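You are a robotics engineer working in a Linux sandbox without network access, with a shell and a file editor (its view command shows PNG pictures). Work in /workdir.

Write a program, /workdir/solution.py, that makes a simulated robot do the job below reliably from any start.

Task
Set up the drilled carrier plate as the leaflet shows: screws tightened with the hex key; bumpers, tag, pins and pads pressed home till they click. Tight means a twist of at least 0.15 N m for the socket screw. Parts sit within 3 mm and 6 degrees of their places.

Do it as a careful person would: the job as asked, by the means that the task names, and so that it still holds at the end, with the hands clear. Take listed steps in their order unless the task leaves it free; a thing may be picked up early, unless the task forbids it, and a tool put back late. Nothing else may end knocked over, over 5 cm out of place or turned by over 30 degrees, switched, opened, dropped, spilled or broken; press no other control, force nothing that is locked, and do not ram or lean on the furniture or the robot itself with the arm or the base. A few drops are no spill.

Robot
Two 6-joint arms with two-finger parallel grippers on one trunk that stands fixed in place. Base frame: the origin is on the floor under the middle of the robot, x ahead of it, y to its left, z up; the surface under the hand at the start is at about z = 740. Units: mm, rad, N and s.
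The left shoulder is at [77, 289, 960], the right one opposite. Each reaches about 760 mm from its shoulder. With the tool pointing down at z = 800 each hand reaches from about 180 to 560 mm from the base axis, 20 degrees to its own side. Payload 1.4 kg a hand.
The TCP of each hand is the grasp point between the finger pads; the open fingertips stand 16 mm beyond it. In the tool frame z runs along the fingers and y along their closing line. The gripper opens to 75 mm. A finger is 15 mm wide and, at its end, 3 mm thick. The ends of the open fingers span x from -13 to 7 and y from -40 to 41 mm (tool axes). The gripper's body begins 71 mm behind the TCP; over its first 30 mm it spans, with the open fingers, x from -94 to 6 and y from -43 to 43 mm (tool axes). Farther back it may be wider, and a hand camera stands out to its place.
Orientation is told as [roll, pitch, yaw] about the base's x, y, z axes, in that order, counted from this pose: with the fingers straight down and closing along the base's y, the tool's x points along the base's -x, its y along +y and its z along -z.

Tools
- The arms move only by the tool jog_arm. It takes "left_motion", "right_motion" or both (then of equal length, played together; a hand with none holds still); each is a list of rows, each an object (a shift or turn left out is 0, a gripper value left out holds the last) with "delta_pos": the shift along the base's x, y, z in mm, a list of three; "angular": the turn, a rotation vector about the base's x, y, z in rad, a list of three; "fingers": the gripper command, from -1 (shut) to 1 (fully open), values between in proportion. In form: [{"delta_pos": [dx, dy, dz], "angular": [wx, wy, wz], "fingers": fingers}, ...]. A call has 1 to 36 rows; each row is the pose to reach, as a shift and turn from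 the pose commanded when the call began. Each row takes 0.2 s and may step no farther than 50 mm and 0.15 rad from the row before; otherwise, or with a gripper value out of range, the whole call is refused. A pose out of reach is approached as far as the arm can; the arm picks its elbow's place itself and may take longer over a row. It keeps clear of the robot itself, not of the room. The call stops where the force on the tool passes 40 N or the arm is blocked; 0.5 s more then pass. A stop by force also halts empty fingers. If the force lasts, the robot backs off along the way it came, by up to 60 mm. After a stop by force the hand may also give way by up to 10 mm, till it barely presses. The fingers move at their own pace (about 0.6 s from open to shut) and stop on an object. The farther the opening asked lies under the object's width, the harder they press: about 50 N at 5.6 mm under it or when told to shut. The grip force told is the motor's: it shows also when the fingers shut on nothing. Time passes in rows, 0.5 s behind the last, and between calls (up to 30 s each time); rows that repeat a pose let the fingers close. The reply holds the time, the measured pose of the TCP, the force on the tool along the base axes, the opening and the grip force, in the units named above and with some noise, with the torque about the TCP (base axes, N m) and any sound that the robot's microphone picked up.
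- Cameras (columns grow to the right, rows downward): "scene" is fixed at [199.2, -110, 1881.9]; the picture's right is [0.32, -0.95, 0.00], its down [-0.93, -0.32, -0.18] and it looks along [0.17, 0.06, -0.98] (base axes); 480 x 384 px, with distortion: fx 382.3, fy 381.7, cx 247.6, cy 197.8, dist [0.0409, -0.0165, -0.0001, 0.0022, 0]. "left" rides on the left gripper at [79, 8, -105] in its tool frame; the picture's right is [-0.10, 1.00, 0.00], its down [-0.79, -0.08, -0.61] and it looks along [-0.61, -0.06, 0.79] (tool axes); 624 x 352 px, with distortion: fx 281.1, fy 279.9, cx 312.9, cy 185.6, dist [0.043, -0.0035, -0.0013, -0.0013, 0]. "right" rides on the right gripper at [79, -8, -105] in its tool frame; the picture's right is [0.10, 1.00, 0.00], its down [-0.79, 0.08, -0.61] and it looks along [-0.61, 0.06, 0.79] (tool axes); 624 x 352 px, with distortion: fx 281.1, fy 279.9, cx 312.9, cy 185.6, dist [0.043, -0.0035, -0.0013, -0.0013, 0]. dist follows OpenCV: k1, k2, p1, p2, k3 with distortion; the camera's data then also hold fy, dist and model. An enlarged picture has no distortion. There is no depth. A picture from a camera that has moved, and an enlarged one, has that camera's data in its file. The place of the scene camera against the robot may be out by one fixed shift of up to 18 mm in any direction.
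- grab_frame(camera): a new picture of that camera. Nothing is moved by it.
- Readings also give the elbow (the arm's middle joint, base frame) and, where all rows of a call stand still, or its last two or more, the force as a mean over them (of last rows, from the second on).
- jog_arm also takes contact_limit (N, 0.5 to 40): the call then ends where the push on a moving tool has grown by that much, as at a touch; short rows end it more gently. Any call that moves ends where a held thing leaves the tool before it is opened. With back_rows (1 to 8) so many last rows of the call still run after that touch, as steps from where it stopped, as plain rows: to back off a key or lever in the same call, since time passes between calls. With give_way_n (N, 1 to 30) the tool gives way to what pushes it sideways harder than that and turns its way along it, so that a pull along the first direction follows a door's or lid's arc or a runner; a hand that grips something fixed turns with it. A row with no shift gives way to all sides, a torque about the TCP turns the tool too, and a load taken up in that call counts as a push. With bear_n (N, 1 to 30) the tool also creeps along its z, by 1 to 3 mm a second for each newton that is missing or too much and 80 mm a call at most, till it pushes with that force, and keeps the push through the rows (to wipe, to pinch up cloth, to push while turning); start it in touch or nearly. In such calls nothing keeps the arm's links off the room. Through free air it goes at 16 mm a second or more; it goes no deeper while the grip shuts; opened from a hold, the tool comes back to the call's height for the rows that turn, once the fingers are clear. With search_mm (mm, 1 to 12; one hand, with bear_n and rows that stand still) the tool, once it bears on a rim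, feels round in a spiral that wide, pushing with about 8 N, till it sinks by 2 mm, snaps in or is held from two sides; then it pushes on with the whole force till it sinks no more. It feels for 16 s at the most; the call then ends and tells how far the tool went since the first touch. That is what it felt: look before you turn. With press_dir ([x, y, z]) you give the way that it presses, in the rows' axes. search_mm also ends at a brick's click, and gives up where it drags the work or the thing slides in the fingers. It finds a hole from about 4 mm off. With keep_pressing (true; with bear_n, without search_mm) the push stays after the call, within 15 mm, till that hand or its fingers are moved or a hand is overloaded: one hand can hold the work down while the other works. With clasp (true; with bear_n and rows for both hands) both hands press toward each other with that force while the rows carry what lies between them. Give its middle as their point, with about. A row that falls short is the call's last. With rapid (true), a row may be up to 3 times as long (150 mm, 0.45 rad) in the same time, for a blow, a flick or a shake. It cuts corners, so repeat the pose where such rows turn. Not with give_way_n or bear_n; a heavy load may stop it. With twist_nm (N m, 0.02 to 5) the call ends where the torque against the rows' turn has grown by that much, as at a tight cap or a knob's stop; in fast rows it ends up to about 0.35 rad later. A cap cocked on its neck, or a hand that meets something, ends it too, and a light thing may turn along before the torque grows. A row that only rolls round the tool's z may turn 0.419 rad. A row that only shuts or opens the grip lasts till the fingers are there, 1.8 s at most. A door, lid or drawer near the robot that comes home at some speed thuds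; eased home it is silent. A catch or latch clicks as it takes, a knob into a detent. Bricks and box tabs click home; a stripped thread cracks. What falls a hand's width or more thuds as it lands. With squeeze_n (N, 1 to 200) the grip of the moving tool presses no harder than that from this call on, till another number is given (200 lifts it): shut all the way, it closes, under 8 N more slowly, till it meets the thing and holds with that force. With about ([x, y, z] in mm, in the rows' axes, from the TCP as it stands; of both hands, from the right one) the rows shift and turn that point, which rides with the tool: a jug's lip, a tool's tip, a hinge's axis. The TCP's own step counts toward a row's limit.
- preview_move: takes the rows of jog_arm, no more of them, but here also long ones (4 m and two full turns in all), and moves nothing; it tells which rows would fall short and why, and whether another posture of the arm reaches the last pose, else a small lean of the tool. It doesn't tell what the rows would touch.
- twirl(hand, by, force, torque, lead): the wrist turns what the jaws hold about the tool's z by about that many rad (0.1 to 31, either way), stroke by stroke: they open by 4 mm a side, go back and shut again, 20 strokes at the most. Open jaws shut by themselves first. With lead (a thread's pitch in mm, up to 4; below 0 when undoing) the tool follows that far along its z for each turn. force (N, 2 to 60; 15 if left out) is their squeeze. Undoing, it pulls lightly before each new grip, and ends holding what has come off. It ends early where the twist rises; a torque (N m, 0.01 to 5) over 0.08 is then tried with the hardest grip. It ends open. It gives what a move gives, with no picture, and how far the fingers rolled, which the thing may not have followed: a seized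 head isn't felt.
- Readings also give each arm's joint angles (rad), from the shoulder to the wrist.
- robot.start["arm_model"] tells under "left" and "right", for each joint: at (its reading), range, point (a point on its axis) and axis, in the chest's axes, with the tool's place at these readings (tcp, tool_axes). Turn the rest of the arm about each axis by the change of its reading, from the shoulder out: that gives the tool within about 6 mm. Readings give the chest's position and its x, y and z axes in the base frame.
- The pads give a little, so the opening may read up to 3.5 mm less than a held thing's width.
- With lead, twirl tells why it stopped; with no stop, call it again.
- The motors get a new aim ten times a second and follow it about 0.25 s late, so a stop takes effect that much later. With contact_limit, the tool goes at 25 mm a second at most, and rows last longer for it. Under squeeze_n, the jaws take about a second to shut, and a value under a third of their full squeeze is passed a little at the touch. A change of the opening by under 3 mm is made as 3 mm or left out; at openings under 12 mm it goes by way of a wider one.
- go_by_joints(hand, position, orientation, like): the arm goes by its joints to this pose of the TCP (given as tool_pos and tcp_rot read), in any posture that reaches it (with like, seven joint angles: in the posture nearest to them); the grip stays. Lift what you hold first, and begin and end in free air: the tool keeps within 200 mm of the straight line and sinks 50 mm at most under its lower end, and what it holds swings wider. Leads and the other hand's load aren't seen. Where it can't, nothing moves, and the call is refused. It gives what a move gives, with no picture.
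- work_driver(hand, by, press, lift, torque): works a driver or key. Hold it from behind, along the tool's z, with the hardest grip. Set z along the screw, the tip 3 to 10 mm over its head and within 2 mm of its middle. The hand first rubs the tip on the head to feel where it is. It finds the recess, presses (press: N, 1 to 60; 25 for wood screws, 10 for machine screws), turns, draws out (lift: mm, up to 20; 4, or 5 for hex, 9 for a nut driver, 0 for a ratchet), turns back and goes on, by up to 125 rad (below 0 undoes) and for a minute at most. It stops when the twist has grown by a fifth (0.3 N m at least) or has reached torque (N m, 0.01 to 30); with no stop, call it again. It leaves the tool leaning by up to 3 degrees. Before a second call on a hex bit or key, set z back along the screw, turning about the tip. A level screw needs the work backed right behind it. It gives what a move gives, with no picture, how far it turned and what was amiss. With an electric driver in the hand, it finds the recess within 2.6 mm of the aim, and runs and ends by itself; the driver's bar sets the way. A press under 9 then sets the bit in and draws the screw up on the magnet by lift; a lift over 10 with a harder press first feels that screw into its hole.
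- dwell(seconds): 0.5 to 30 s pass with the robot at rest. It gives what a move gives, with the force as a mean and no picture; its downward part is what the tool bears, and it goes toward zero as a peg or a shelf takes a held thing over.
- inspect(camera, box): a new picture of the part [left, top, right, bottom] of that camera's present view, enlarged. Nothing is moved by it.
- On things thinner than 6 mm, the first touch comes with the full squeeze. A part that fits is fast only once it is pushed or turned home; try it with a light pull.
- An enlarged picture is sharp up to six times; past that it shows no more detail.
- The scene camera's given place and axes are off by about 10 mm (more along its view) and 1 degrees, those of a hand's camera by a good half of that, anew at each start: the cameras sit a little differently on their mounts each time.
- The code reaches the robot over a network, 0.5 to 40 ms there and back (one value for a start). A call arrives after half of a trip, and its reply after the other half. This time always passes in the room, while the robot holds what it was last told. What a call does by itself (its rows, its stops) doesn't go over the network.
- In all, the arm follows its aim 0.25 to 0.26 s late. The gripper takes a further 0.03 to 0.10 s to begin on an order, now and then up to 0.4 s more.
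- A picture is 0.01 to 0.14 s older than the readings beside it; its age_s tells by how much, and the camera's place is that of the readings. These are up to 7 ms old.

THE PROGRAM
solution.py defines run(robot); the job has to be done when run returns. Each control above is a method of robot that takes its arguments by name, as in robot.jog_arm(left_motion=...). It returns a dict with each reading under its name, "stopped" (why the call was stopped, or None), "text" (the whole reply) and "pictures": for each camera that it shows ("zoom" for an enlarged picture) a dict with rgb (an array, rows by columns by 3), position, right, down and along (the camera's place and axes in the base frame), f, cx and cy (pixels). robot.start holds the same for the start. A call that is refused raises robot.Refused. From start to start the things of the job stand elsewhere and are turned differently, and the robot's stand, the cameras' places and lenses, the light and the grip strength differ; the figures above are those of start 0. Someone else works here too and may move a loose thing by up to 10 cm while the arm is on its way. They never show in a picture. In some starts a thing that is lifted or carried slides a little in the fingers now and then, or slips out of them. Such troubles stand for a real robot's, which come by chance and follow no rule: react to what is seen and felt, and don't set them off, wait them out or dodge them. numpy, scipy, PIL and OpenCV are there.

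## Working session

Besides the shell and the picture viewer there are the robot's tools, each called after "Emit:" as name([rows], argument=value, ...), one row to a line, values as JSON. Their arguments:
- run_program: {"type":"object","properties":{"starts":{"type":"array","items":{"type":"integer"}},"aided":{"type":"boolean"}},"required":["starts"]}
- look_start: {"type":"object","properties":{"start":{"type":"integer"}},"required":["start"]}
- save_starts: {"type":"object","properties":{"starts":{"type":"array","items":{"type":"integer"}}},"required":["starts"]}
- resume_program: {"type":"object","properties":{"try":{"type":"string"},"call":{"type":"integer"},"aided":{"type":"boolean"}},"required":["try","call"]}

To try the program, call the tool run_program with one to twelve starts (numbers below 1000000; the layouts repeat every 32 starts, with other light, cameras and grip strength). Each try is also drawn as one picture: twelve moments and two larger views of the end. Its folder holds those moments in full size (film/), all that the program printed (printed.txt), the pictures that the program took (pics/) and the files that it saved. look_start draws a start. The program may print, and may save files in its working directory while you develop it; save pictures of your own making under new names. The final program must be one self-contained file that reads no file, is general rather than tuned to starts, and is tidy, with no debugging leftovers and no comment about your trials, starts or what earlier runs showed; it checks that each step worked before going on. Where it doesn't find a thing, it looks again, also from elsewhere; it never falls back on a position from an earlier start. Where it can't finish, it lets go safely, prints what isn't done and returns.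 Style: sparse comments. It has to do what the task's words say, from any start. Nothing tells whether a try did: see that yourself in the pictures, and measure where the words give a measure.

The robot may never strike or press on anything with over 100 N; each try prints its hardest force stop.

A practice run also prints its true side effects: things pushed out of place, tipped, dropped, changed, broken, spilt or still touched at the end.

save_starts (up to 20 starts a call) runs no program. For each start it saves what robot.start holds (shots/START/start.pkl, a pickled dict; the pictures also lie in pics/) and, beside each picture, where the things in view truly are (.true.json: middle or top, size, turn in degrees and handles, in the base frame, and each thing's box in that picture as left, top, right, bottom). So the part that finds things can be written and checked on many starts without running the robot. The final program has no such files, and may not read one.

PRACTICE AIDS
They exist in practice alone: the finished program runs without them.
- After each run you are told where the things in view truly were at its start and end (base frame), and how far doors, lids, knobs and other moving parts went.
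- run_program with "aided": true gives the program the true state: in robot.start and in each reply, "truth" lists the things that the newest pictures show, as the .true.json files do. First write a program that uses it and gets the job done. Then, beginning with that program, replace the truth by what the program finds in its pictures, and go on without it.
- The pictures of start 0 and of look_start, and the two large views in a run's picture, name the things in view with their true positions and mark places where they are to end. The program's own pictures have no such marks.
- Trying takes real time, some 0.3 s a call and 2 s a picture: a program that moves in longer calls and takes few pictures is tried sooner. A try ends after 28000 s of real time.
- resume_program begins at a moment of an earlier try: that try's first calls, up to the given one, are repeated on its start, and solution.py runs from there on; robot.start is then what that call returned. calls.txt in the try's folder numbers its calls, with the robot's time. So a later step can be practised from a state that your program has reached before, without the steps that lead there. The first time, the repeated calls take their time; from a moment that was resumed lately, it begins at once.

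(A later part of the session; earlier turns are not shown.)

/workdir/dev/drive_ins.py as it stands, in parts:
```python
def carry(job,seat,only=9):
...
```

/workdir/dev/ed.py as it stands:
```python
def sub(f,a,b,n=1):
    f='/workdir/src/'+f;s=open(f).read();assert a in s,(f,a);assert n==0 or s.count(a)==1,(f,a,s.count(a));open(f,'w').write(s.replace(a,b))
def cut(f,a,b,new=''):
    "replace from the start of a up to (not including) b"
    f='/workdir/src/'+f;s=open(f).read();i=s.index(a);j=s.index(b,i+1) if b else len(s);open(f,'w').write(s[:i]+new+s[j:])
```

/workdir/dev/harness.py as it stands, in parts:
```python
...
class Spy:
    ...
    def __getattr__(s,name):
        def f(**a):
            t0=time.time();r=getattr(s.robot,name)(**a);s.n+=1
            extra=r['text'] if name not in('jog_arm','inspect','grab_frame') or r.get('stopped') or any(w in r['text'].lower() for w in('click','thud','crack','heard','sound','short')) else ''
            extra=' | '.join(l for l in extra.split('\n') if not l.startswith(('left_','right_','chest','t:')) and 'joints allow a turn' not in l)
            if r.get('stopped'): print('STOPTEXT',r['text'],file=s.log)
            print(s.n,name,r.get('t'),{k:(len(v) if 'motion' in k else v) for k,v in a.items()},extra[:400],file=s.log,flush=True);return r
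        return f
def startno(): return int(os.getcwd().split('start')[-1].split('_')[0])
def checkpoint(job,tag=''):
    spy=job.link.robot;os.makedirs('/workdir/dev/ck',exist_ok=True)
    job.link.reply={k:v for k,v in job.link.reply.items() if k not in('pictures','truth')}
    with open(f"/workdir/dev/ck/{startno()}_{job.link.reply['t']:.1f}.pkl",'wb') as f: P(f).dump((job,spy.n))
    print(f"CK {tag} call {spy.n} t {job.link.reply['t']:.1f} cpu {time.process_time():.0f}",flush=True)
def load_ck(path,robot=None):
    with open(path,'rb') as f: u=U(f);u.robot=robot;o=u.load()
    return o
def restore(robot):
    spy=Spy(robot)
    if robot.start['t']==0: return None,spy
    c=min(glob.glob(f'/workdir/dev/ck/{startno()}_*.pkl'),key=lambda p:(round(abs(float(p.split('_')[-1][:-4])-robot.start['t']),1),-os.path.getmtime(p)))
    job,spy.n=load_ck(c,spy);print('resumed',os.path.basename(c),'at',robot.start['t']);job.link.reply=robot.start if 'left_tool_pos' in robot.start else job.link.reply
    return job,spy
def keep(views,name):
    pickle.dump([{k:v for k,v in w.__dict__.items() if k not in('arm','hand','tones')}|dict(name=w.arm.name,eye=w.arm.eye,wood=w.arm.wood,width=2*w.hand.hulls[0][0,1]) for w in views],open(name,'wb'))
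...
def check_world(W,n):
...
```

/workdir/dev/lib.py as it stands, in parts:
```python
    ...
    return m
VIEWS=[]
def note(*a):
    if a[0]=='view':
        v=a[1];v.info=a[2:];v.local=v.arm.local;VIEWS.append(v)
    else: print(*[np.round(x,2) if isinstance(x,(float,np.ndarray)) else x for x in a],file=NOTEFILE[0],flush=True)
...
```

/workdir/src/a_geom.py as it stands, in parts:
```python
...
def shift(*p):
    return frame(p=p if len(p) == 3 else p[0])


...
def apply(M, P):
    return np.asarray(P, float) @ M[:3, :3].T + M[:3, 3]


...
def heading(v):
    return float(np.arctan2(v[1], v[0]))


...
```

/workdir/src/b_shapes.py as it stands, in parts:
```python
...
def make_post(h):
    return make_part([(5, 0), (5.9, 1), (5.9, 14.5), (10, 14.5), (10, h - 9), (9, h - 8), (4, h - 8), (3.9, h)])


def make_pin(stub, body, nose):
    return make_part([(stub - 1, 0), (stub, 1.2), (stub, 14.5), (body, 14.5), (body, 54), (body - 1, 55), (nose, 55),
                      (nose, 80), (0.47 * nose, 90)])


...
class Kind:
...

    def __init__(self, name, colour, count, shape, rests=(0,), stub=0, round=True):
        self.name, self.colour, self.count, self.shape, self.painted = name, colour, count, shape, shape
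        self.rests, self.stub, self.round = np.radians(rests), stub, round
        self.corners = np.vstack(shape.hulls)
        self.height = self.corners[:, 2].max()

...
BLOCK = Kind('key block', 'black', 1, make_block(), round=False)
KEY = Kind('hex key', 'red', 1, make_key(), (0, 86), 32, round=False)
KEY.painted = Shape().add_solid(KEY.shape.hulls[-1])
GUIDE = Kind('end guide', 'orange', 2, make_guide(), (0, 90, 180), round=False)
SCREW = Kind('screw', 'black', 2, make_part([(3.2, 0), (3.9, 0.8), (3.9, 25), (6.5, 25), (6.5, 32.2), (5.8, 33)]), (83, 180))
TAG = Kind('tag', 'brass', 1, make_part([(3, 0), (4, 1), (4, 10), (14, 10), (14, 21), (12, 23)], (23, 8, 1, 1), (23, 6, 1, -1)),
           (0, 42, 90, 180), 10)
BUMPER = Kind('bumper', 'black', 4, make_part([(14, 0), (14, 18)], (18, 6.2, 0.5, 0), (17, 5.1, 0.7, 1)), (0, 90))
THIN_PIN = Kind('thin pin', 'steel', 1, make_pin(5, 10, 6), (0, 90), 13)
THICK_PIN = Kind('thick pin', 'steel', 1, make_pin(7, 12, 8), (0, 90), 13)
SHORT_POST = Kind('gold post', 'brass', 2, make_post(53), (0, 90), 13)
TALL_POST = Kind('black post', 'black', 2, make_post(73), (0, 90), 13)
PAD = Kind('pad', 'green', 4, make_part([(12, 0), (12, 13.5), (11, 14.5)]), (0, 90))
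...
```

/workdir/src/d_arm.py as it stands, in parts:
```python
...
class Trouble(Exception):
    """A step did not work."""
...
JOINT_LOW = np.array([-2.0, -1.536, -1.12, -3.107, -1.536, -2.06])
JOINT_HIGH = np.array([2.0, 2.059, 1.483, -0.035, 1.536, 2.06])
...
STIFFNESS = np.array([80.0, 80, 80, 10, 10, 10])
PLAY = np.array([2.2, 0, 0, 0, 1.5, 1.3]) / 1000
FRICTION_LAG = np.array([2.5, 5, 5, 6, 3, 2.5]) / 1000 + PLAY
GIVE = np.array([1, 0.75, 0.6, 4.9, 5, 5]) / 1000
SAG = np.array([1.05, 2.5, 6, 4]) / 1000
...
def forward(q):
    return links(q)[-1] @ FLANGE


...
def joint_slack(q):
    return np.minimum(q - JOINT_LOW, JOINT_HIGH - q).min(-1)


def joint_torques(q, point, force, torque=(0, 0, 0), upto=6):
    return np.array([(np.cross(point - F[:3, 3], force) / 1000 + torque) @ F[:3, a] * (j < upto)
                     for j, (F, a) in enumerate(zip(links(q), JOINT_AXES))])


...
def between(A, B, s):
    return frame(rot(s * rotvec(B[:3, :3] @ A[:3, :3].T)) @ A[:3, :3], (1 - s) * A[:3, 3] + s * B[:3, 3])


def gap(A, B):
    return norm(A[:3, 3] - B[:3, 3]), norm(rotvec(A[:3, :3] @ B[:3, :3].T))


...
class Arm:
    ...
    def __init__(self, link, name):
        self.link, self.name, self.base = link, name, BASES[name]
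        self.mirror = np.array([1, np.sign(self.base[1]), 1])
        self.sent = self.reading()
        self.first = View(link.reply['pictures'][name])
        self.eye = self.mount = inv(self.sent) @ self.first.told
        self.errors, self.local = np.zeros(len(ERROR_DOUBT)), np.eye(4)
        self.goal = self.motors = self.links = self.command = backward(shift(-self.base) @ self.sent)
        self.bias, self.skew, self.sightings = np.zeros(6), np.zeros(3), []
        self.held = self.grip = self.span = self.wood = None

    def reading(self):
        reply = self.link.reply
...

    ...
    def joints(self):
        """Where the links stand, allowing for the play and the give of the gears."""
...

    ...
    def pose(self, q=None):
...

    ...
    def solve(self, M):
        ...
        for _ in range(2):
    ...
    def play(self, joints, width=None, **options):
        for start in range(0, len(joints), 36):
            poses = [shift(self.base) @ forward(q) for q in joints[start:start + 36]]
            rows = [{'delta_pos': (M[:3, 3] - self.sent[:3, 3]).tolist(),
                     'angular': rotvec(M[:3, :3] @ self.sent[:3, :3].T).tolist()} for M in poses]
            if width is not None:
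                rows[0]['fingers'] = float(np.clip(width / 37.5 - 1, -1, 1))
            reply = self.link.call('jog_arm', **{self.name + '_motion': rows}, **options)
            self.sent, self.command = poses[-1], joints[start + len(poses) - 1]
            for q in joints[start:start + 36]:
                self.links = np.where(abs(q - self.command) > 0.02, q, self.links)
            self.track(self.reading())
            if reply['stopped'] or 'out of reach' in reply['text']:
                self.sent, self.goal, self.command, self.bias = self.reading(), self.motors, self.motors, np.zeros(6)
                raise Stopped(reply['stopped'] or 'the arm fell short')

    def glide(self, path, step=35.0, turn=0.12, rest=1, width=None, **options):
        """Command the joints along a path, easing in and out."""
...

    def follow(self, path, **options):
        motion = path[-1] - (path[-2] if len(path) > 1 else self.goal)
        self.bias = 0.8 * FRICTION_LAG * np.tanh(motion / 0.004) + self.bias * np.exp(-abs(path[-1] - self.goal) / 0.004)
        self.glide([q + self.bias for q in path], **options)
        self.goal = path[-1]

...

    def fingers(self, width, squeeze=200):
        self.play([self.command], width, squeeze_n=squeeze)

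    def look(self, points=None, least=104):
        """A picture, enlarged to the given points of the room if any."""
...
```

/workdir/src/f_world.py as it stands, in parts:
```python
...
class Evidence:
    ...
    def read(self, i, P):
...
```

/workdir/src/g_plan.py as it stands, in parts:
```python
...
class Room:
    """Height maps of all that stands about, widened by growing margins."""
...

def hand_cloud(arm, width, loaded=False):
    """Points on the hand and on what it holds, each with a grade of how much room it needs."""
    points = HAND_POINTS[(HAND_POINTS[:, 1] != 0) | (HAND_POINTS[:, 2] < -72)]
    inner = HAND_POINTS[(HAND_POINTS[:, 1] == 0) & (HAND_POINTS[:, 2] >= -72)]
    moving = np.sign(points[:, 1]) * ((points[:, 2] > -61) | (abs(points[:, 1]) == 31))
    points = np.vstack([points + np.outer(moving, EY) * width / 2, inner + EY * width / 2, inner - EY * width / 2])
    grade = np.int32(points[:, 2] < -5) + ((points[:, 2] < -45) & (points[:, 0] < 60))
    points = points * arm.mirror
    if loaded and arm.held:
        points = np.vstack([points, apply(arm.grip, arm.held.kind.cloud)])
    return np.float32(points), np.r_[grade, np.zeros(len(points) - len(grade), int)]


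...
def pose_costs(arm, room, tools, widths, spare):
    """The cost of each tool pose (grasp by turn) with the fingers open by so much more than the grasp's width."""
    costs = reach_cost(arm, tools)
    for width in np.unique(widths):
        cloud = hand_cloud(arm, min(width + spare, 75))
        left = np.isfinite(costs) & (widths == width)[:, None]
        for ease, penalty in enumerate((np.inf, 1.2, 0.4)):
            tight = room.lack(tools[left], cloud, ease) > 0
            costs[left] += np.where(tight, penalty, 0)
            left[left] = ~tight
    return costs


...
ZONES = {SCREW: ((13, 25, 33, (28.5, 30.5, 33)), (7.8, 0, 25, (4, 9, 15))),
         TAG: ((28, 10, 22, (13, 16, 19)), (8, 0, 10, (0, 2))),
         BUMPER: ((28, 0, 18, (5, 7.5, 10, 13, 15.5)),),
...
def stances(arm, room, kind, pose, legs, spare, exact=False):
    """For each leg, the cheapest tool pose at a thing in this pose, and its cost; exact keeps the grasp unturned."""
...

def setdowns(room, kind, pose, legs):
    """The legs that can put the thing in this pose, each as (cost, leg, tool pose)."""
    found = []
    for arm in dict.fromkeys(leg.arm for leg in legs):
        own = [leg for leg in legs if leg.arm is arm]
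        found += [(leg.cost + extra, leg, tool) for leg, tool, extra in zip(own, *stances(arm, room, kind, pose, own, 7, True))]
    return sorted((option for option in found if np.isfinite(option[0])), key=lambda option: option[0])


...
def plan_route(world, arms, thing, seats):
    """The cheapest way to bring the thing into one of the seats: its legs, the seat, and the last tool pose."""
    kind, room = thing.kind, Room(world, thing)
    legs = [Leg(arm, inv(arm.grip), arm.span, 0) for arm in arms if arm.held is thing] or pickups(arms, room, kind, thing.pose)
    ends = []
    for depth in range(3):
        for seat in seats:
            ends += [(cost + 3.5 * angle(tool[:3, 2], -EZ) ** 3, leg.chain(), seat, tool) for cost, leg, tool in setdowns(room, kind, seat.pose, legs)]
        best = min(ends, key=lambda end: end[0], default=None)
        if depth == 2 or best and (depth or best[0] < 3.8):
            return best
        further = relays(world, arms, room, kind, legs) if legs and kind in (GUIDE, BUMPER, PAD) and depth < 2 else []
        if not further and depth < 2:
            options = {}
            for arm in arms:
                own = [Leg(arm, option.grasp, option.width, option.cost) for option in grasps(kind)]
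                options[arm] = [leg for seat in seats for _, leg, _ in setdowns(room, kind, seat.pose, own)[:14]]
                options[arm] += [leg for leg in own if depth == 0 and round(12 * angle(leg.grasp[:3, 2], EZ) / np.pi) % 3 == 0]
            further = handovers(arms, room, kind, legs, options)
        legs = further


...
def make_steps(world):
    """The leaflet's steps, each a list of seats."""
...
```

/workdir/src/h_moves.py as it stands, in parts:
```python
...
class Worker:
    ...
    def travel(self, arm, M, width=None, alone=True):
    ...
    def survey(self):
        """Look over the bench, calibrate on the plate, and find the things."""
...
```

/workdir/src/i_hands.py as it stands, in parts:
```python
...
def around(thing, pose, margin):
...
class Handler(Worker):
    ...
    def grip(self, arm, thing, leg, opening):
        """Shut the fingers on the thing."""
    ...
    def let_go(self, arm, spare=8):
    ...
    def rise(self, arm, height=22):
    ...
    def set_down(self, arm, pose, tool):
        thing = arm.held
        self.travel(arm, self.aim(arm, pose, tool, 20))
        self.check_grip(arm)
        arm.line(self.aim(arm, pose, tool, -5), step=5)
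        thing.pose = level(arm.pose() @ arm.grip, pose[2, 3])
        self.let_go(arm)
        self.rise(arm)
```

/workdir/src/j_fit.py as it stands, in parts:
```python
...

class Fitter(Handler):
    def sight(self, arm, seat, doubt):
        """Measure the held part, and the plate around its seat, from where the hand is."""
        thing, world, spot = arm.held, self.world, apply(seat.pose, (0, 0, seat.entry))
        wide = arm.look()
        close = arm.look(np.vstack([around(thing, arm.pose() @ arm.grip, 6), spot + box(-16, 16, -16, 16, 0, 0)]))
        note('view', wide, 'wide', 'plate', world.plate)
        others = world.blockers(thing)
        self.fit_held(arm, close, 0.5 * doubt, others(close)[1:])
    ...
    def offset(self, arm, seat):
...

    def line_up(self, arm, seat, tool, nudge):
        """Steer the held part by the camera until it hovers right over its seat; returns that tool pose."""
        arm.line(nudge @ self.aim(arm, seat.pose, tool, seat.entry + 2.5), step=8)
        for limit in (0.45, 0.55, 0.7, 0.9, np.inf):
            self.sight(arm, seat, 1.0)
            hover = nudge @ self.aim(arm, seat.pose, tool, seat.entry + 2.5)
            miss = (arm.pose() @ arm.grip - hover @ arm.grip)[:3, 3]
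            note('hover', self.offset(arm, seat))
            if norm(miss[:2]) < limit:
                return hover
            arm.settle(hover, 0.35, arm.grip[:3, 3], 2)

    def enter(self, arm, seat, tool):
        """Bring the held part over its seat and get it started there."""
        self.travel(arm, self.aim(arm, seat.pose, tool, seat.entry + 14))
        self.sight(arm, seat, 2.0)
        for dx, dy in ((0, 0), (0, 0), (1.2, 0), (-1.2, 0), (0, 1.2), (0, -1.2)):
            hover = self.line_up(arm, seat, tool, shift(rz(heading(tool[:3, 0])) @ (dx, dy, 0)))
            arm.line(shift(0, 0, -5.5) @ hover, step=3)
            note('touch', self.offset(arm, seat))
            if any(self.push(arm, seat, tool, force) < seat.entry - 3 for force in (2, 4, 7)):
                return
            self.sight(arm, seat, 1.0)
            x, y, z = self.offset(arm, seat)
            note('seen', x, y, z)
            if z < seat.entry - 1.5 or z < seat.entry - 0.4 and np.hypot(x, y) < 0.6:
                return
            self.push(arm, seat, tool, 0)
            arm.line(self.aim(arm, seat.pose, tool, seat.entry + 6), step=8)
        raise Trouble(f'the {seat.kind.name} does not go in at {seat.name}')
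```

```bash
cd /workdir/dev; export OMP_NUM_THREADS=1 OPENBLAS_NUM_THREADS=1
python3 - <<'E'
from ed import *
cut('d_arm.py',"    def follow(self","    def fingers(self",'''    def load(self, q, weight):
        """The joint offsets that carry the held thing."""
        middle = apply(forward(q) @ self.grip, self.held.shape.middle) if self.held else np.zeros(3)
        return joint_torques(q, middle, weight * EZ) * (1 / STIFFNESS + GIVE)

    def follow(self, path, free=True, **options):
        """Go along a path of joint angles, making up for sag and friction; a free move teaches more about both."""
        rows, start = [], self.joints()
        load = self.load(path[-1], self.held.kind.weight if self.held else 0)
        for before, q in zip([start, *path], path):
            self.side = np.clip(self.side + (q - before) / 0.002, -1, 1)
            rows.append(q + self.lag[:, 0] + self.side * self.lag[:, 1] + load)
        self.glide(rows, **options)
        self.goal = path[-1]
        note('land', self, start, free, options)
        self.lag_doubt += np.square(SCATTER * (0.4 + 4 * min(1, norm(self.goal - start))))[:, None, None] * np.diag([1, 0.1])
        if free:
            effect = np.c_[np.ones(6), self.side]
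            spread = np.einsum('jab,jb->ja', self.lag_doubt, effect)
            gain = spread / ((spread * effect).sum(1) + SCATTER ** 2)[:, None]
            self.lag += gain * np.clip(self.goal - self.joints(), -20 * SCATTER, 20 * SCATTER)[:, None]
            self.lag[:, 1] = np.clip(self.lag[:, 1], 0.4 * FRICTION_LAG, 2.5 * FRICTION_LAG)
            self.lag_doubt -= gain[:, :, None] * spread[:, None]

    def line(self, M, step=20.0, **options):
        start = self.pose(self.goal)
        distance, turn = gap(start, M)
        count = int(max(distance / 10, turn / 0.06)) + 1
        path = [self.solve(between(start, M, (i + 1) / count)) for i in range(count)]
        if joint_slack(np.array(path)).min() < 0:
            raise Trouble('a straight move leaves the reach of the arm')
        self.follow(path, step=step, **options)

    def settle(self, M, tolerance=0.5, point=(0, 0, 0), tries=6):
        """Trim the command until this point of the tool stands where pose M puts it."""
        for _ in range(tries):
            miss = (apply(self.pose(), point) - apply(M, point)) * (1, 1, 0.6)
            if norm(miss) < tolerance and gap(self.pose(), M)[1] < 0.012 * max(1, 2 * tolerance):
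                break
            self.follow([self.solve(M)], step=10)

    def bear(self, M, force, point, torque=(0, 0, 0), step=15.0):
        """Aim at pose M and add the joint offsets that make this point of the tool push with the force."""
        self.goal = self.solve(M)
        push = joint_torques(self.goal, apply(forward(self.goal), point), force, np.array(torque)) * (1 / STIFFNESS + GIVE)
        push *= min(1, MOST_LAG / max(abs(push).max(), 1e-9))
        aim = self.goal + self.lag[:, 0] + self.side * self.lag[:, 1] + push
        self.glide([np.clip(aim, JOINT_LOW + 0.02, JOINT_HIGH - 0.02)], step=step, turn=0.08, rest=2)

''')
sub('d_arm.py',"FRICTION_LAG = np.array([2.5, 5, 5, 6, 3, 2.5]) / 1000 + PLAY\n","FRICTION_LAG = np.array([2, 4, 4, 5, 2.5, 2]) / 1000 + PLAY\nSCATTER = np.array([0.8, 0.8, 0.8, 1.5, 1.5, 1.5]) / 1000\nMOST_LAG = 0.18\n")
sub('d_arm.py',"self.bias, self.skew, self.sightings = np.zeros(6), np.zeros(3), []","""self.side, self.skew, self.sightings = np.zeros(6), np.zeros(3), []
        self.lag, self.lag_doubt = np.c_[np.zeros(6), FRICTION_LAG], np.square(SCATTER)[:, None, None] * np.diag([25.0, 4])""")
sub('d_arm.py',"self.sent, self.goal, self.command, self.bias = self.reading(), self.motors, self.motors, np.zeros(6)","self.sent, self.goal, self.command = self.reading(), self.motors, self.motors")
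sub('b_shapes.py',"rests=(0,), stub=0, round=True):","rests=(0,), stub=0, round=True, weight=0.1):")
sub('b_shapes.py',"self.rests, self.stub, self.round = np.radians(rests), stub, round","self.rests, self.stub, self.round, self.weight = np.radians(rests), stub, round, weight")
sub('b_shapes.py',"(0, 86), 32, round=False)","(0, 86), 32, round=False, weight=0.5)")
sub('b_shapes.py',"(0, 90, 180), round=False)","(0, 90, 180), round=False, weight=0.4)")
sub('b_shapes.py',"(0, 42, 90, 180), 10)","(0, 42, 90, 180), 10, weight=0.5)")
sub('b_shapes.py',"make_pin(5, 10, 6), (0, 90), 13)","make_pin(5, 10, 6), (0, 90), 13, weight=1.2)")
sub('b_shapes.py',"make_pin(7, 12, 8), (0, 90), 13)","make_pin(7, 12, 8), (0, 90), 13, weight=1.8)")
sub('b_shapes.py',"make_post(53), (0, 90), 13)","make_post(53), (0, 90), 13, weight=0.8)")
sub('b_shapes.py',"make_post(73), (0, 90), 13)","make_post(73), (0, 90), 13, weight=1.1)")
sub('i_hands.py',"arm.line(self.aim(arm, pose, tool, -5), step=5)","arm.line(self.aim(arm, pose, tool, -3), step=5, free=False)")
sub('g_plan.py',"def hand_cloud(arm, width, loaded=False):","def hand_cloud(arm, width, loaded=False, stroke=0):")
sub('g_plan.py',"inner + EY * width / 2, inner - EY * width / 2])","\n                        *(inner + side * EY * w / 2 for side in (1, -1) for w in {width, width - stroke})])".lstrip(' '))
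sub('g_plan.py',"cloud = hand_cloud(arm, min(width + spare, 75))","cloud = hand_cloud(arm, min(width + spare, 75), stroke=spare)")
sub('g_plan.py',"for cost, leg, tool in setdowns(room, kind, seat.pose, legs)]","for cost, leg, tool in setdowns(room, kind, seat.pose, legs, 3)]")
sub('g_plan.py',"setdowns(room, kind, seat.pose, own)[:14]","setdowns(room, kind, seat.pose, own, 3)[:14]")
sub('g_plan.py',"def setdowns(room, kind, pose, legs):","def setdowns(room, kind, pose, legs, overshoot=0):")
sub('g_plan.py',"""        found += [(leg.cost + extra, leg, tool) for leg, tool, extra in zip(own, *stances(arm, room, kind, pose, own, 7, True))]""",
"""        tools, costs = stances(arm, room, kind, shift(0, 0, -overshoot) @ pose, own, 7, True)
        found += [(leg.cost + extra, leg, tool) for leg, tool, extra in zip(own, shift(0, 0, overshoot) @ tools, costs)]""")
E
grep -n "np.outer(moving" -A2 ../src/g_plan.py
python3 - <<'E'
s=open('lib.py').read()
s=s.replace("    if a[0]=='view':","""    if a[0]=='land':
        m=a[1];LANDS.append(dict(name=m.name,start=a[2],free=a[3],options=a[4],goal=m.goal,side=m.side.copy(),command=m.command,motors=m.motors,joints=m.joints(),lag=m.lag.copy(),held=m.held and m.held.kind.name,unit=m.load(m.goal,1.)))
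    elif a[0]=='view':""").replace("VIEWS=[]","VIEWS=[];LANDS=[]")
open('lib.py','w').write(s)
s=open('harness.py').read()
s=s.replace("print(s.n,name,r.get('t'),","print(s.n,name,r.get('t'),f'w{time.time()-t0:.1f} c{time.process_time():.0f}',")
open('harness.py','w').write(s)
E
(timeout 560 python3 t30.py 0 2 4 5 6 7 8 9 10 11 12 13 14 15 16 > /tmp/a.txt 2>&1 &  timeout 560 python3 t30.py 17 18 19 20 21 22 23 24 25 26 27 29 30 31 > /tmp/b.txt 2>&1; wait); cat /tmp/a.txt /tmp/b.txt
```

```text
64:    points = np.vstack([points + np.outer(moving, EY) * width / 2, 
65-                        *(inner + side * EY * w / 2 for side in (1, -1) for w in {width, width - stroke})])
66-    grade = np.int32(points[:, 2] < -5) + ((points[:, 2] < -45) & (points[:, 0] < 60))
0 [458.  39.] 28s NONE(tag [460. 446. 751.] t0.0)
2 [504.  45.] 26s screw:_l90^r15=8 NONE(tag [338. 118. 751.] t0.0)
4 [458.   5.] 10s NONE(screw [261.  48. 746.] t83.0) NONE(tag [436. 207. 761.] t0.0)
5 [544. 101.] 16s screw:_l120^r-135^l0=13 NONE(tag [449. 289. 750.] t43.0)
6 [399.  95.] 10s screw:_l-75^r38=13 NONE(tag [325. 523. 751.] t0.0)
7 [505. 140.] 13s screw:_l90^r30=10 screw:_l-90^r60=19 NONE(tag [389. 254. 751.] t0.0) bumpe:_r55_l0=8
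8 [548. 101.] 13s guide:_r55_r-15=9 screw:_l105^r30=8 NONE(tag [356. 341. 751.] t0.0) post:_l55=8
9 [404.  50.] 7s NONE(screw [221. 275. 746.] t83.0) NONE(tag [305. 239. 750.] t43.0)
10 [392.  94.] 10s NONE(screw [247. 458. 745.] t82.0) NONE(tag [396. 518. 751.] t0.0) post:_l120^r30=8
11 [552.  48.] 10s guide:_r45_l-15=8 guide:_r50_r30=9 screw:_l90^r30=8 screw:_l90^r50=14 NONE(tag [380. 110. 751.] t0.0) NONE(bumper [694.   8. 749.] t0.0) pad:_r50=7
12 [439.   7.] 9s NONE(tag [275. 309. 751.] t0.0) post:_l120^r15=5
13 [490.  61.] 9s screw:_l-90^r0=10 NONE(tag [490. 436. 751.] t0.0)
14 [490.  49.] 10s NONE(screw [646. 471. 746.] t83.0) NONE(tag [618. 212. 751.] t0.0)
15 [495. 109.] 8s screw:_l90^r15=8 screw:_l-45=8 NONE(tag [528. 482. 751.] t0.0)
16 [507.  99.] 7s NONE(end guide [689.  -1. 749.] t0.0) guide:_r50_l30=7 screw:_l90^r55=14 NONE(tag [329. 139. 751.] t0.0) NONE(pad [ 752. -320.  747.] t0.0) NONE(pad [ 760. -139.  747.] t0.0)
17 [506.  26.] 19s screw:_l120^r15=10 NONE(tag [317. 108. 751.] t0.0)
18 [405. 152.] 13s screw:_l75^r135^l0=12 NONE(tag [286. 204. 751.] t0.0)
19 [436. 103.] 14s screw:_l-75^r-15=9 NONE(tag [569. 235. 751.] t0.0)
20 [452. 107.] 11s guide:_r50_r15=8 screw:_l90^r135^l15=13 NONE(tag [255. 321. 751.] t0.0) pin:_l90^r135^l0=12 post:_l-60^r-30=6
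21 [508.  42.] 13s NONE(screw [470. 326. 766.] t83.0) NONE(tag [321. 201. 751.] t0.0) bumpe:_r50_l15=7 NONE(thick pin [664.  15. 752.] t90.0)
22 [502.  54.] 10s screw:_l60=9 NONE(tag [319. 237. 751.] t0.0)
23 [501.   9.] 15s screw:_l-90^r38=13 NONE(tag [326. 392. 751.] t0.0)
24 [503.  89.] 16s NONE(tag [357. 246. 751.] t0.0) bumpe:_r55_r0=7
25 [438.  58.] 12s NONE(tag [407. 486. 751.] t0.0) pin:_l105^r135^l0=10 post:_l120^r15=6
26 [491.  58.] 11s NONE(end guide [ 766. -225.  749.] t0.0) screw:_l105^r0=8 NONE(tag [387. 479. 751.] t0.0) NONE(thick pin [619. 263. 752.] t90.0)
27 [395. 151.] 13s screw:_l105^r50=11 NONE(tag [233. 434. 751.] t0.0)
29 [387.  52.] 14s screw:_l-75^r30=8 NONE(tag [257. 271. 751.] t0.0)
30 [449.  45.] 16s NONE(tag [321. 204. 751.] t180.0) post:_l120^r15=5
31 [457.  53.] 11s NONE(tag [291. 356. 751.] t0.0) post:_l120^r30=7
```

```bash
cd /workdir/dev; python3 - <<'E'
from ed import *
sub('g_plan.py',"((28, 10, 22, (13, 16, 19)),","((28, 10, 22, (13, 16, 19, 20.5)),")
sub('g_plan.py',"seat.pose, legs, 3)]","seat.pose, legs, 2.5)]")
sub('g_plan.py',"seat.pose, own, 3)[:14]","seat.pose, own, 2.5)[:14]")
sub('g_plan.py',"width / 2, \n","width / 2,\n")
cut('j_fit.py',"    def line_up(self",None,'''    def enter(self, arm, seat, tool):
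        """Bring the held part over its seat and get it started there."""
        self.travel(arm, self.aim(arm, seat.pose, tool, seat.entry + 14))
        self.sight(arm, seat, 2.0)
        for dx, dy in ((0, 0), (0, 0), (1.2, 0), (-1.2, 0), (0, 1.2), (0, -1.2)):
            nudge = shift(rz(heading(tool[:3, 0])) @ (dx, dy, 0))
            arm.line(nudge @ self.aim(arm, seat.pose, tool, seat.entry + 3.5), step=8)
            self.sight(arm, seat, 1.0)
            note('hover', self.offset(arm, seat))
            hover = nudge @ self.aim(arm, seat.pose, tool, seat.entry + 3.5)
            arm.settle(hover, 0.8, arm.grip[:3, 3], 3)
            note('settled', self.offset(arm, seat))
            arm.line(shift(0, 0, -6) @ hover, step=3, free=False)
            note('touch', self.offset(arm, seat))
            if any(self.push(arm, seat, tool, force) < seat.entry - 3 for force in (2, 4, 7)):
                return
            self.sight(arm, seat, 1.0)
            x, y, z = self.offset(arm, seat)
            note('seen', x, y, z)
            if z < seat.entry - 1.5 or z < seat.entry - 0.4 and np.hypot(x, y) < 0.6:
                return
            self.push(arm, seat, tool, 0)
            arm.line(self.aim(arm, seat.pose, tool, seat.entry + 9), step=8)
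        raise Trouble(f'the {seat.kind.name} does not go in at {seat.name}')

    def press(self, arm, seat, tool):
        """Push the started part home: till it clicks if it is of that sort, else till it is seen to be down."""
        for force in (8, 12, 16, 20, 24, 30) if seat.kind in CLICKING else (3, 6, 12):
            try:
                self.push(arm, seat, tool, force)
            except Stopped:
                break
            if seat.kind in CLICKING:
                if 'snap' in self.link.heard:
                    break
            elif self.offset(arm, seat)[2] < 1.5 and self.sight(arm, seat, 1.0) and self.offset(arm, seat)[2] < 1.0:
                break
        note('pressed', force, self.link.heard, self.offset(arm, seat))
        home = 'snap' in self.link.heard if seat.kind in CLICKING else self.offset(arm, seat)[2] < 1.5
        self.push(arm, seat, tool, 0)
        return home
''')
sub('j_fit.py',"class Fitter(Handler):","CLICKING = (BUMPER, TAG, THIN_PIN, THICK_PIN, PAD)\n\n\nclass Fitter(Handler):")
E
cat > drive.py <<'E'
exec(open('/workdir/dev/drive_ins.py').read().split('def run(robot)')[0])
def run(robot):
    job,spy=restore(robot)
    if job is None:
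        job=Handler(spy);job.survey();print(check_world(job.world,startno()));checkpoint(job,'survey')
    job.__class__=Fitter
    W=job.world;steps=make_steps(W)
    for seat in [steps[0][1],steps[1][1],steps[0][0],steps[1][0],steps[3][1]]:
      if any(t.home and norm(t.pose-seat.pose)<1 for t in W.things): continue
      try:
        arm,thing,tool=carry(job,seat)
        job.link.heard=''
        job.enter(arm,seat,tool)
        print(seat.name,seat.kind.name,job.press(arm,seat,tool))
        job.let_go(arm);thing.pose,thing.home=seat.pose,True
        job.rise(arm)
        note('view',arm.look(around(thing,thing.pose,6)),'after',thing.kind.name,thing.pose)
        checkpoint(job,seat.name+' '+seat.kind.name)
      except Trouble as e:
        print('trouble',seat.name,seat.kind.name,e)
        break
      finally: keep(VIEWS,f'/workdir/dev/ins{startno()}b.pkl');pickle.dump(LANDS,open(f'/workdir/dev/lands{startno()}.pkl','wb'))
E
rm ck/*
```

```text
(no output)
```

Emit:
run_program(starts=[0,8])

```text
start 0: the program ran to its end; ended at 496 s after 299 calls; force stops 0; side effects: none; picture: runs/022_start0/film.png
truly, at the start (base frame, mm): tall rest post middle [414.0, 237.0, 776.0], turned -124.0 degrees; tall rest post middle [291.0, 165.0, 776.0], turned 169.0 degrees; short rest post middle [289.0, 355.0, 766.0], turned 116.0 degrees; short rest post middle [275.0, 302.0, 766.0], turned -35.0 degrees; end guide middle [464.0, -449.0, 749.0], turned -19.0 degrees; end guide middle [655.0, -388.0, 749.0], turned 153.0 degrees; rest pad middle [597.0, -49.0, 747.0], turned 4.0 degrees; rest pad middle [496.0, -141.0, 747.0], turned 92.0 degrees; rest pad middle [340.0, -182.0, 755.0], turned 68.0 degrees; rest pad middle [280.0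, -227.0, 747.0], turned -113.0 degrees; thin locating pin middle [407.0, 338.0, 792.0], turned -89.0 degrees; thick locating pin middle [350.0, 500.0, 752.0], turned 113.0 degrees; round data tag middle [442.0, 457.0, 751.0], turned 156.0 degrees; corner bumper middle [413.0, -359.0, 757.0], turned 11.0 degrees; corner bumper middle [498.0, -195.0, 749.0], turned 140.0 degrees; corner bumper middle [572.0, -209.0, 749.0], turned -111.0 degrees
truly, at the end (base frame, mm): tall rest post middle [414.0, 237.0, 776.0], turned -124.0 degrees; tall rest post middle [291.0, 165.0, 776.0], turned 169.0 degrees; short rest post middle [289.0, 355.0, 766.0], turned 116.0 degrees; short rest post middle [275.0, 302.0, 766.0], turned -35.0 degrees; end guide middle [450.0, 174.0, 777.0], turned 90.0 degrees; end guide middle [450.0, -74.0, 777.0], turned -90.0 degrees; rest pad middle [340.0, -182.0, 755.0], turned 68.0 degrees; thin locating pin middle [407.0, 338.0, 792.0], turned -89.0 degrees; thick locating pin middle [454.0, 10.0, 799.0], turned 72.0 degrees; round data tag middle [442.0, 457.0, 751.0], turned 156.0 degrees; corner bumper middle [413.0, -359.0, 757.0], turned 11.0 degrees; corner bumper middle [498.0, -195.0, 749.0], turned 140.0 degrees; corner bumper middle [572.0, -209.0, 749.0], turned -111.0 degrees; corner bumper middle [279.0, -86.0, 749.0], turned 45.0 degrees; socket screw middle [450.0, 179.0, 784.0], turned -5.0 degrees; drilled carrier plate middle [450.0, 50.0, 760.0], turned -90.0 degrees
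[]
CK survey call 95 t 209.1 cpu 75
right end guide True
CK right end guide call 122 t 240.7 cpu 79
right screw True
CK right screw call 166 t 311.1 cpu 93
left end guide True
CK left end guide call 211 t 370.8 cpu 99
left screw True
CK left screw call 255 t 429.5 cpu 106
thick thick pin True
CK thick thick pin call 299 t 496.1 cpu 112

start 8: the program ran to its end; ended at 215 s after 110 calls; force stops 0; side effects: setup guide0 on the floor; picture: runs/022_start8/film.png
truly, at the start (base frame, mm): tall rest post middle [413.0, 245.0, 776.0], turned 91.0 degrees; tall rest post middle [712.0, 87.0, 776.0], turned -88.0 degrees; short rest post middle [395.0, 119.0, 766.0], turned 1.0 degrees; short rest post middle [352.0, 261.0, 766.0], turned -108.0 degrees; end guide middle [497.0, -401.0, 749.0], turned -102.0 degrees; end guide middle [733.0, -219.0, 749.0], turned -11.0 degrees; rest pad middle [662.0, -183.0, 747.0], turned 75.0 degrees; rest pad middle [621.0, -103.0, 747.0], turned -19.0 degrees; rest pad middle [433.0, 45.0, 747.0], turned 54.0 degrees; rest pad middle [426.0, -48.0, 747.0], turned 7.0 degrees; thin locating pin middle [493.0, 357.0, 792.0], turned -89.0 degrees; thick locating pin middle [407.0, 545.0, 752.0], turned 21.0 degrees; round data tag middle [360.0, 341.0, 751.0], turned -179.0 degrees; corner bumper middle [684.0, -54.0, 749.0], turned -38.0 degrees; corner bumper middle [352.0, 38.0, 749.0], turned 133.0 degrees; corner bumper middle [359.0, -105.0, 749.0], turned 133.0 degrees
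truly, at the end (base frame, mm): tall rest post middle [413.0, 245.0, 776.0], turned 91.0 degrees; tall rest post middle [712.0, 87.0, 776.0], turned -88.0 degrees; short rest post middle [395.0, 119.0, 766.0], turned 1.0 degrees; short rest post middle [352.0, 261.0, 766.0], turned -108.0 degrees; end guide middle [311.0, -13.0, 9.0], turned -1.0 degrees; end guide middle [733.0, -219.0, 749.0], turned -11.0 degrees; rest pad middle [662.0, -183.0, 747.0], turned 75.0 degrees; rest pad middle [621.0, -103.0, 747.0], turned -19.0 degrees; rest pad middle [433.0, 45.0, 747.0], turned 54.0 degrees; rest pad middle [426.0, -48.0, 747.0], turned 7.0 degrees; thin locating pin middle [493.0, 357.0, 792.0], turned -89.0 degrees; thick locating pin middle [407.0, 545.0, 752.0], turned 21.0 degrees; round data tag middle [360.0, 341.0, 751.0], turned -179.0 degrees; corner bumper middle [684.0, -54.0, 749.0], turned -38.0 degrees; corner bumper middle [352.0, 38.0, 749.0], turned 133.0 degrees; corner bumper middle [359.0, -105.0, 749.0], turned 133.0 degrees
[]
CK survey call 91 t 185.9 cpu 63
trouble right end guide the end guide is not where it was
```

```bash
cd /workdir; tail -45 runs/022_start8/log.txt | cut -c1-190; cd dev; python3 - <<'E'
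from harness import *
job,_=load_ck(glob.glob('ck/8_*')[0]);W=job.world
print(W.plate[:3,3],W.bench.kind.corners.min(0),W.bench.kind.corners.max(0))
E
awk '{for(i=1;i<=NF;i++) if($i ~ /^w[0-9.]+$/){s[$2]+=substr($i,2);n[$2]++}} END{for(k in s) print k,n[k],s[k],s[k]/n[k]}' ../runs/022_start0/log.txt
```

```text
74 grab_frame None w1.6 c26 {'camera': 'left'} 
75 jog_arm 119.8 w3.9 c26 {'left_motion': 7} 
76 grab_frame None w1.0 c26 {'camera': 'left'} 
77 jog_arm 123.9 w6.1 c27 {'left_motion': 16} 
78 jog_arm 127.4 w5.5 c27 {'right_motion': 14} 
79 grab_frame None w1.1 c27 {'camera': 'right'} 
80 jog_arm 131.2 w5.7 c27 {'right_motion': 15} 
81 jog_arm 134.5 w5.1 c27 {'left_motion': 13} 
82 grab_frame None w0.9 c27 {'camera': 'left'} 
83 jog_arm 138.0 w5.0 c28 {'left_motion': 13} 
84 grab_frame None w0.9 c28 {'camera': 'left'} 
85 jog_arm 163.7 w32.0 c50 {'left_motion': 16} 
86 grab_frame None w1.3 c50 {'camera': 'left'} 
87 jog_arm 167.4 w5.3 c50 {'left_motion': 13} 
88 grab_frame None w0.9 c50 {'camera': 'left'} 
89 jog_arm 175.8 w11.0 c57 {'left_motion': 7} 
90 grab_frame None w1.4 c57 {'camera': 'left'} 
91 jog_arm 185.9 w13.4 c63 {'left_motion': 18} 
===== right end guide [('right', False, 50, 15), ('right', False, 50, 15)] lean 15.0 4.36 t 185.9
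92 jog_arm 191.5 w6.8 c65 {'right_motion': 15} 
93 inspect None w1.0 c65 {'camera': 'right', 'box': [197, 17, 433, 150]} 
examine end guide 0.63 0.76 265 [ 0.57 -0.71  3.06]
94 jog_arm 193.2 w2.5 c65 {'right_motion': 5} 
95 inspect None w0.8 c65 {'camera': 'right', 'box': [211, 60, 424, 180]} 
examine end guide 0.61 0.44 259 [-0.01 -0.48  0.19]
96 jog_arm 194.9 w3.8 c65 {'right_motion': 5} 
97 jog_arm 195.9 w1.2 c65 {'right_motion': 2} 
98 jog_arm 196.9 w2.4 c65 {'right_motion': 2} 
99 jog_arm 197.8 w1.5 c65 {'right_motion': 2} 
100 jog_arm 198.8 w1.5 c65 {'right_motion': 2} 
miss [ 0.34  1.03  0.13 -0.12  0.12 -0.2 ]
101 jog_arm 200.2 w3.4 c65 {'right_motion': 1, 'squeeze_n': 200} 
closed 49.3 50 57.3 [-0.19 -0.05  0.02 -0.12 -0.07  0.02]
102 jog_arm 201.7 w4.1 c65 {'right_motion': 5} 
103 inspect None w1.3 c65 {'camera': 'right', 'box': [203, 82, 419, 203]} 
held end guide 0.59 227 [ 1.12  0.85  0.22 -0.45 -1.7  -0.82]
104 jog_arm 206.8 w14.6 c65 {'right_motion': 21} 
105 inspect None w1.1 c65 {'camera': 'right', 'box': [202, 79, 421, 202]} 
held end guide 0.7 226 [ 0.01  0.03 -0.01 -0.34  0.38 -0.22]
106 jog_arm 209.1 w6.3 c65 {'right_motion': 8} 
107 jog_arm 210.0 w2.2 c65 {'right_motion': 1, 'squeeze_n': 200} heard: thud
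108 jog_arm 212.0 w3.5 c66 {'right_motion': 6} heard: thud
109 jog_arm 214.9 w5.0 c66 {'right_motion': 10} 
110 inspect None w0.9 c66 {'camera': 'right', 'box': [197, 67, 416, 191]} 
examine end guide 0.06 -0.52 289 [ 1.7  -0.32  0.05]
[548.17 104.06 768.  ] [-216.52 -612.68   -1.  ] [482.76 607.16   0.  ]
inspect 54 44 0.814815
jog_arm 184 988.4 5.37174
grab_frame 59 64.8 1.09831
dwell 2 3.7 1.85
```

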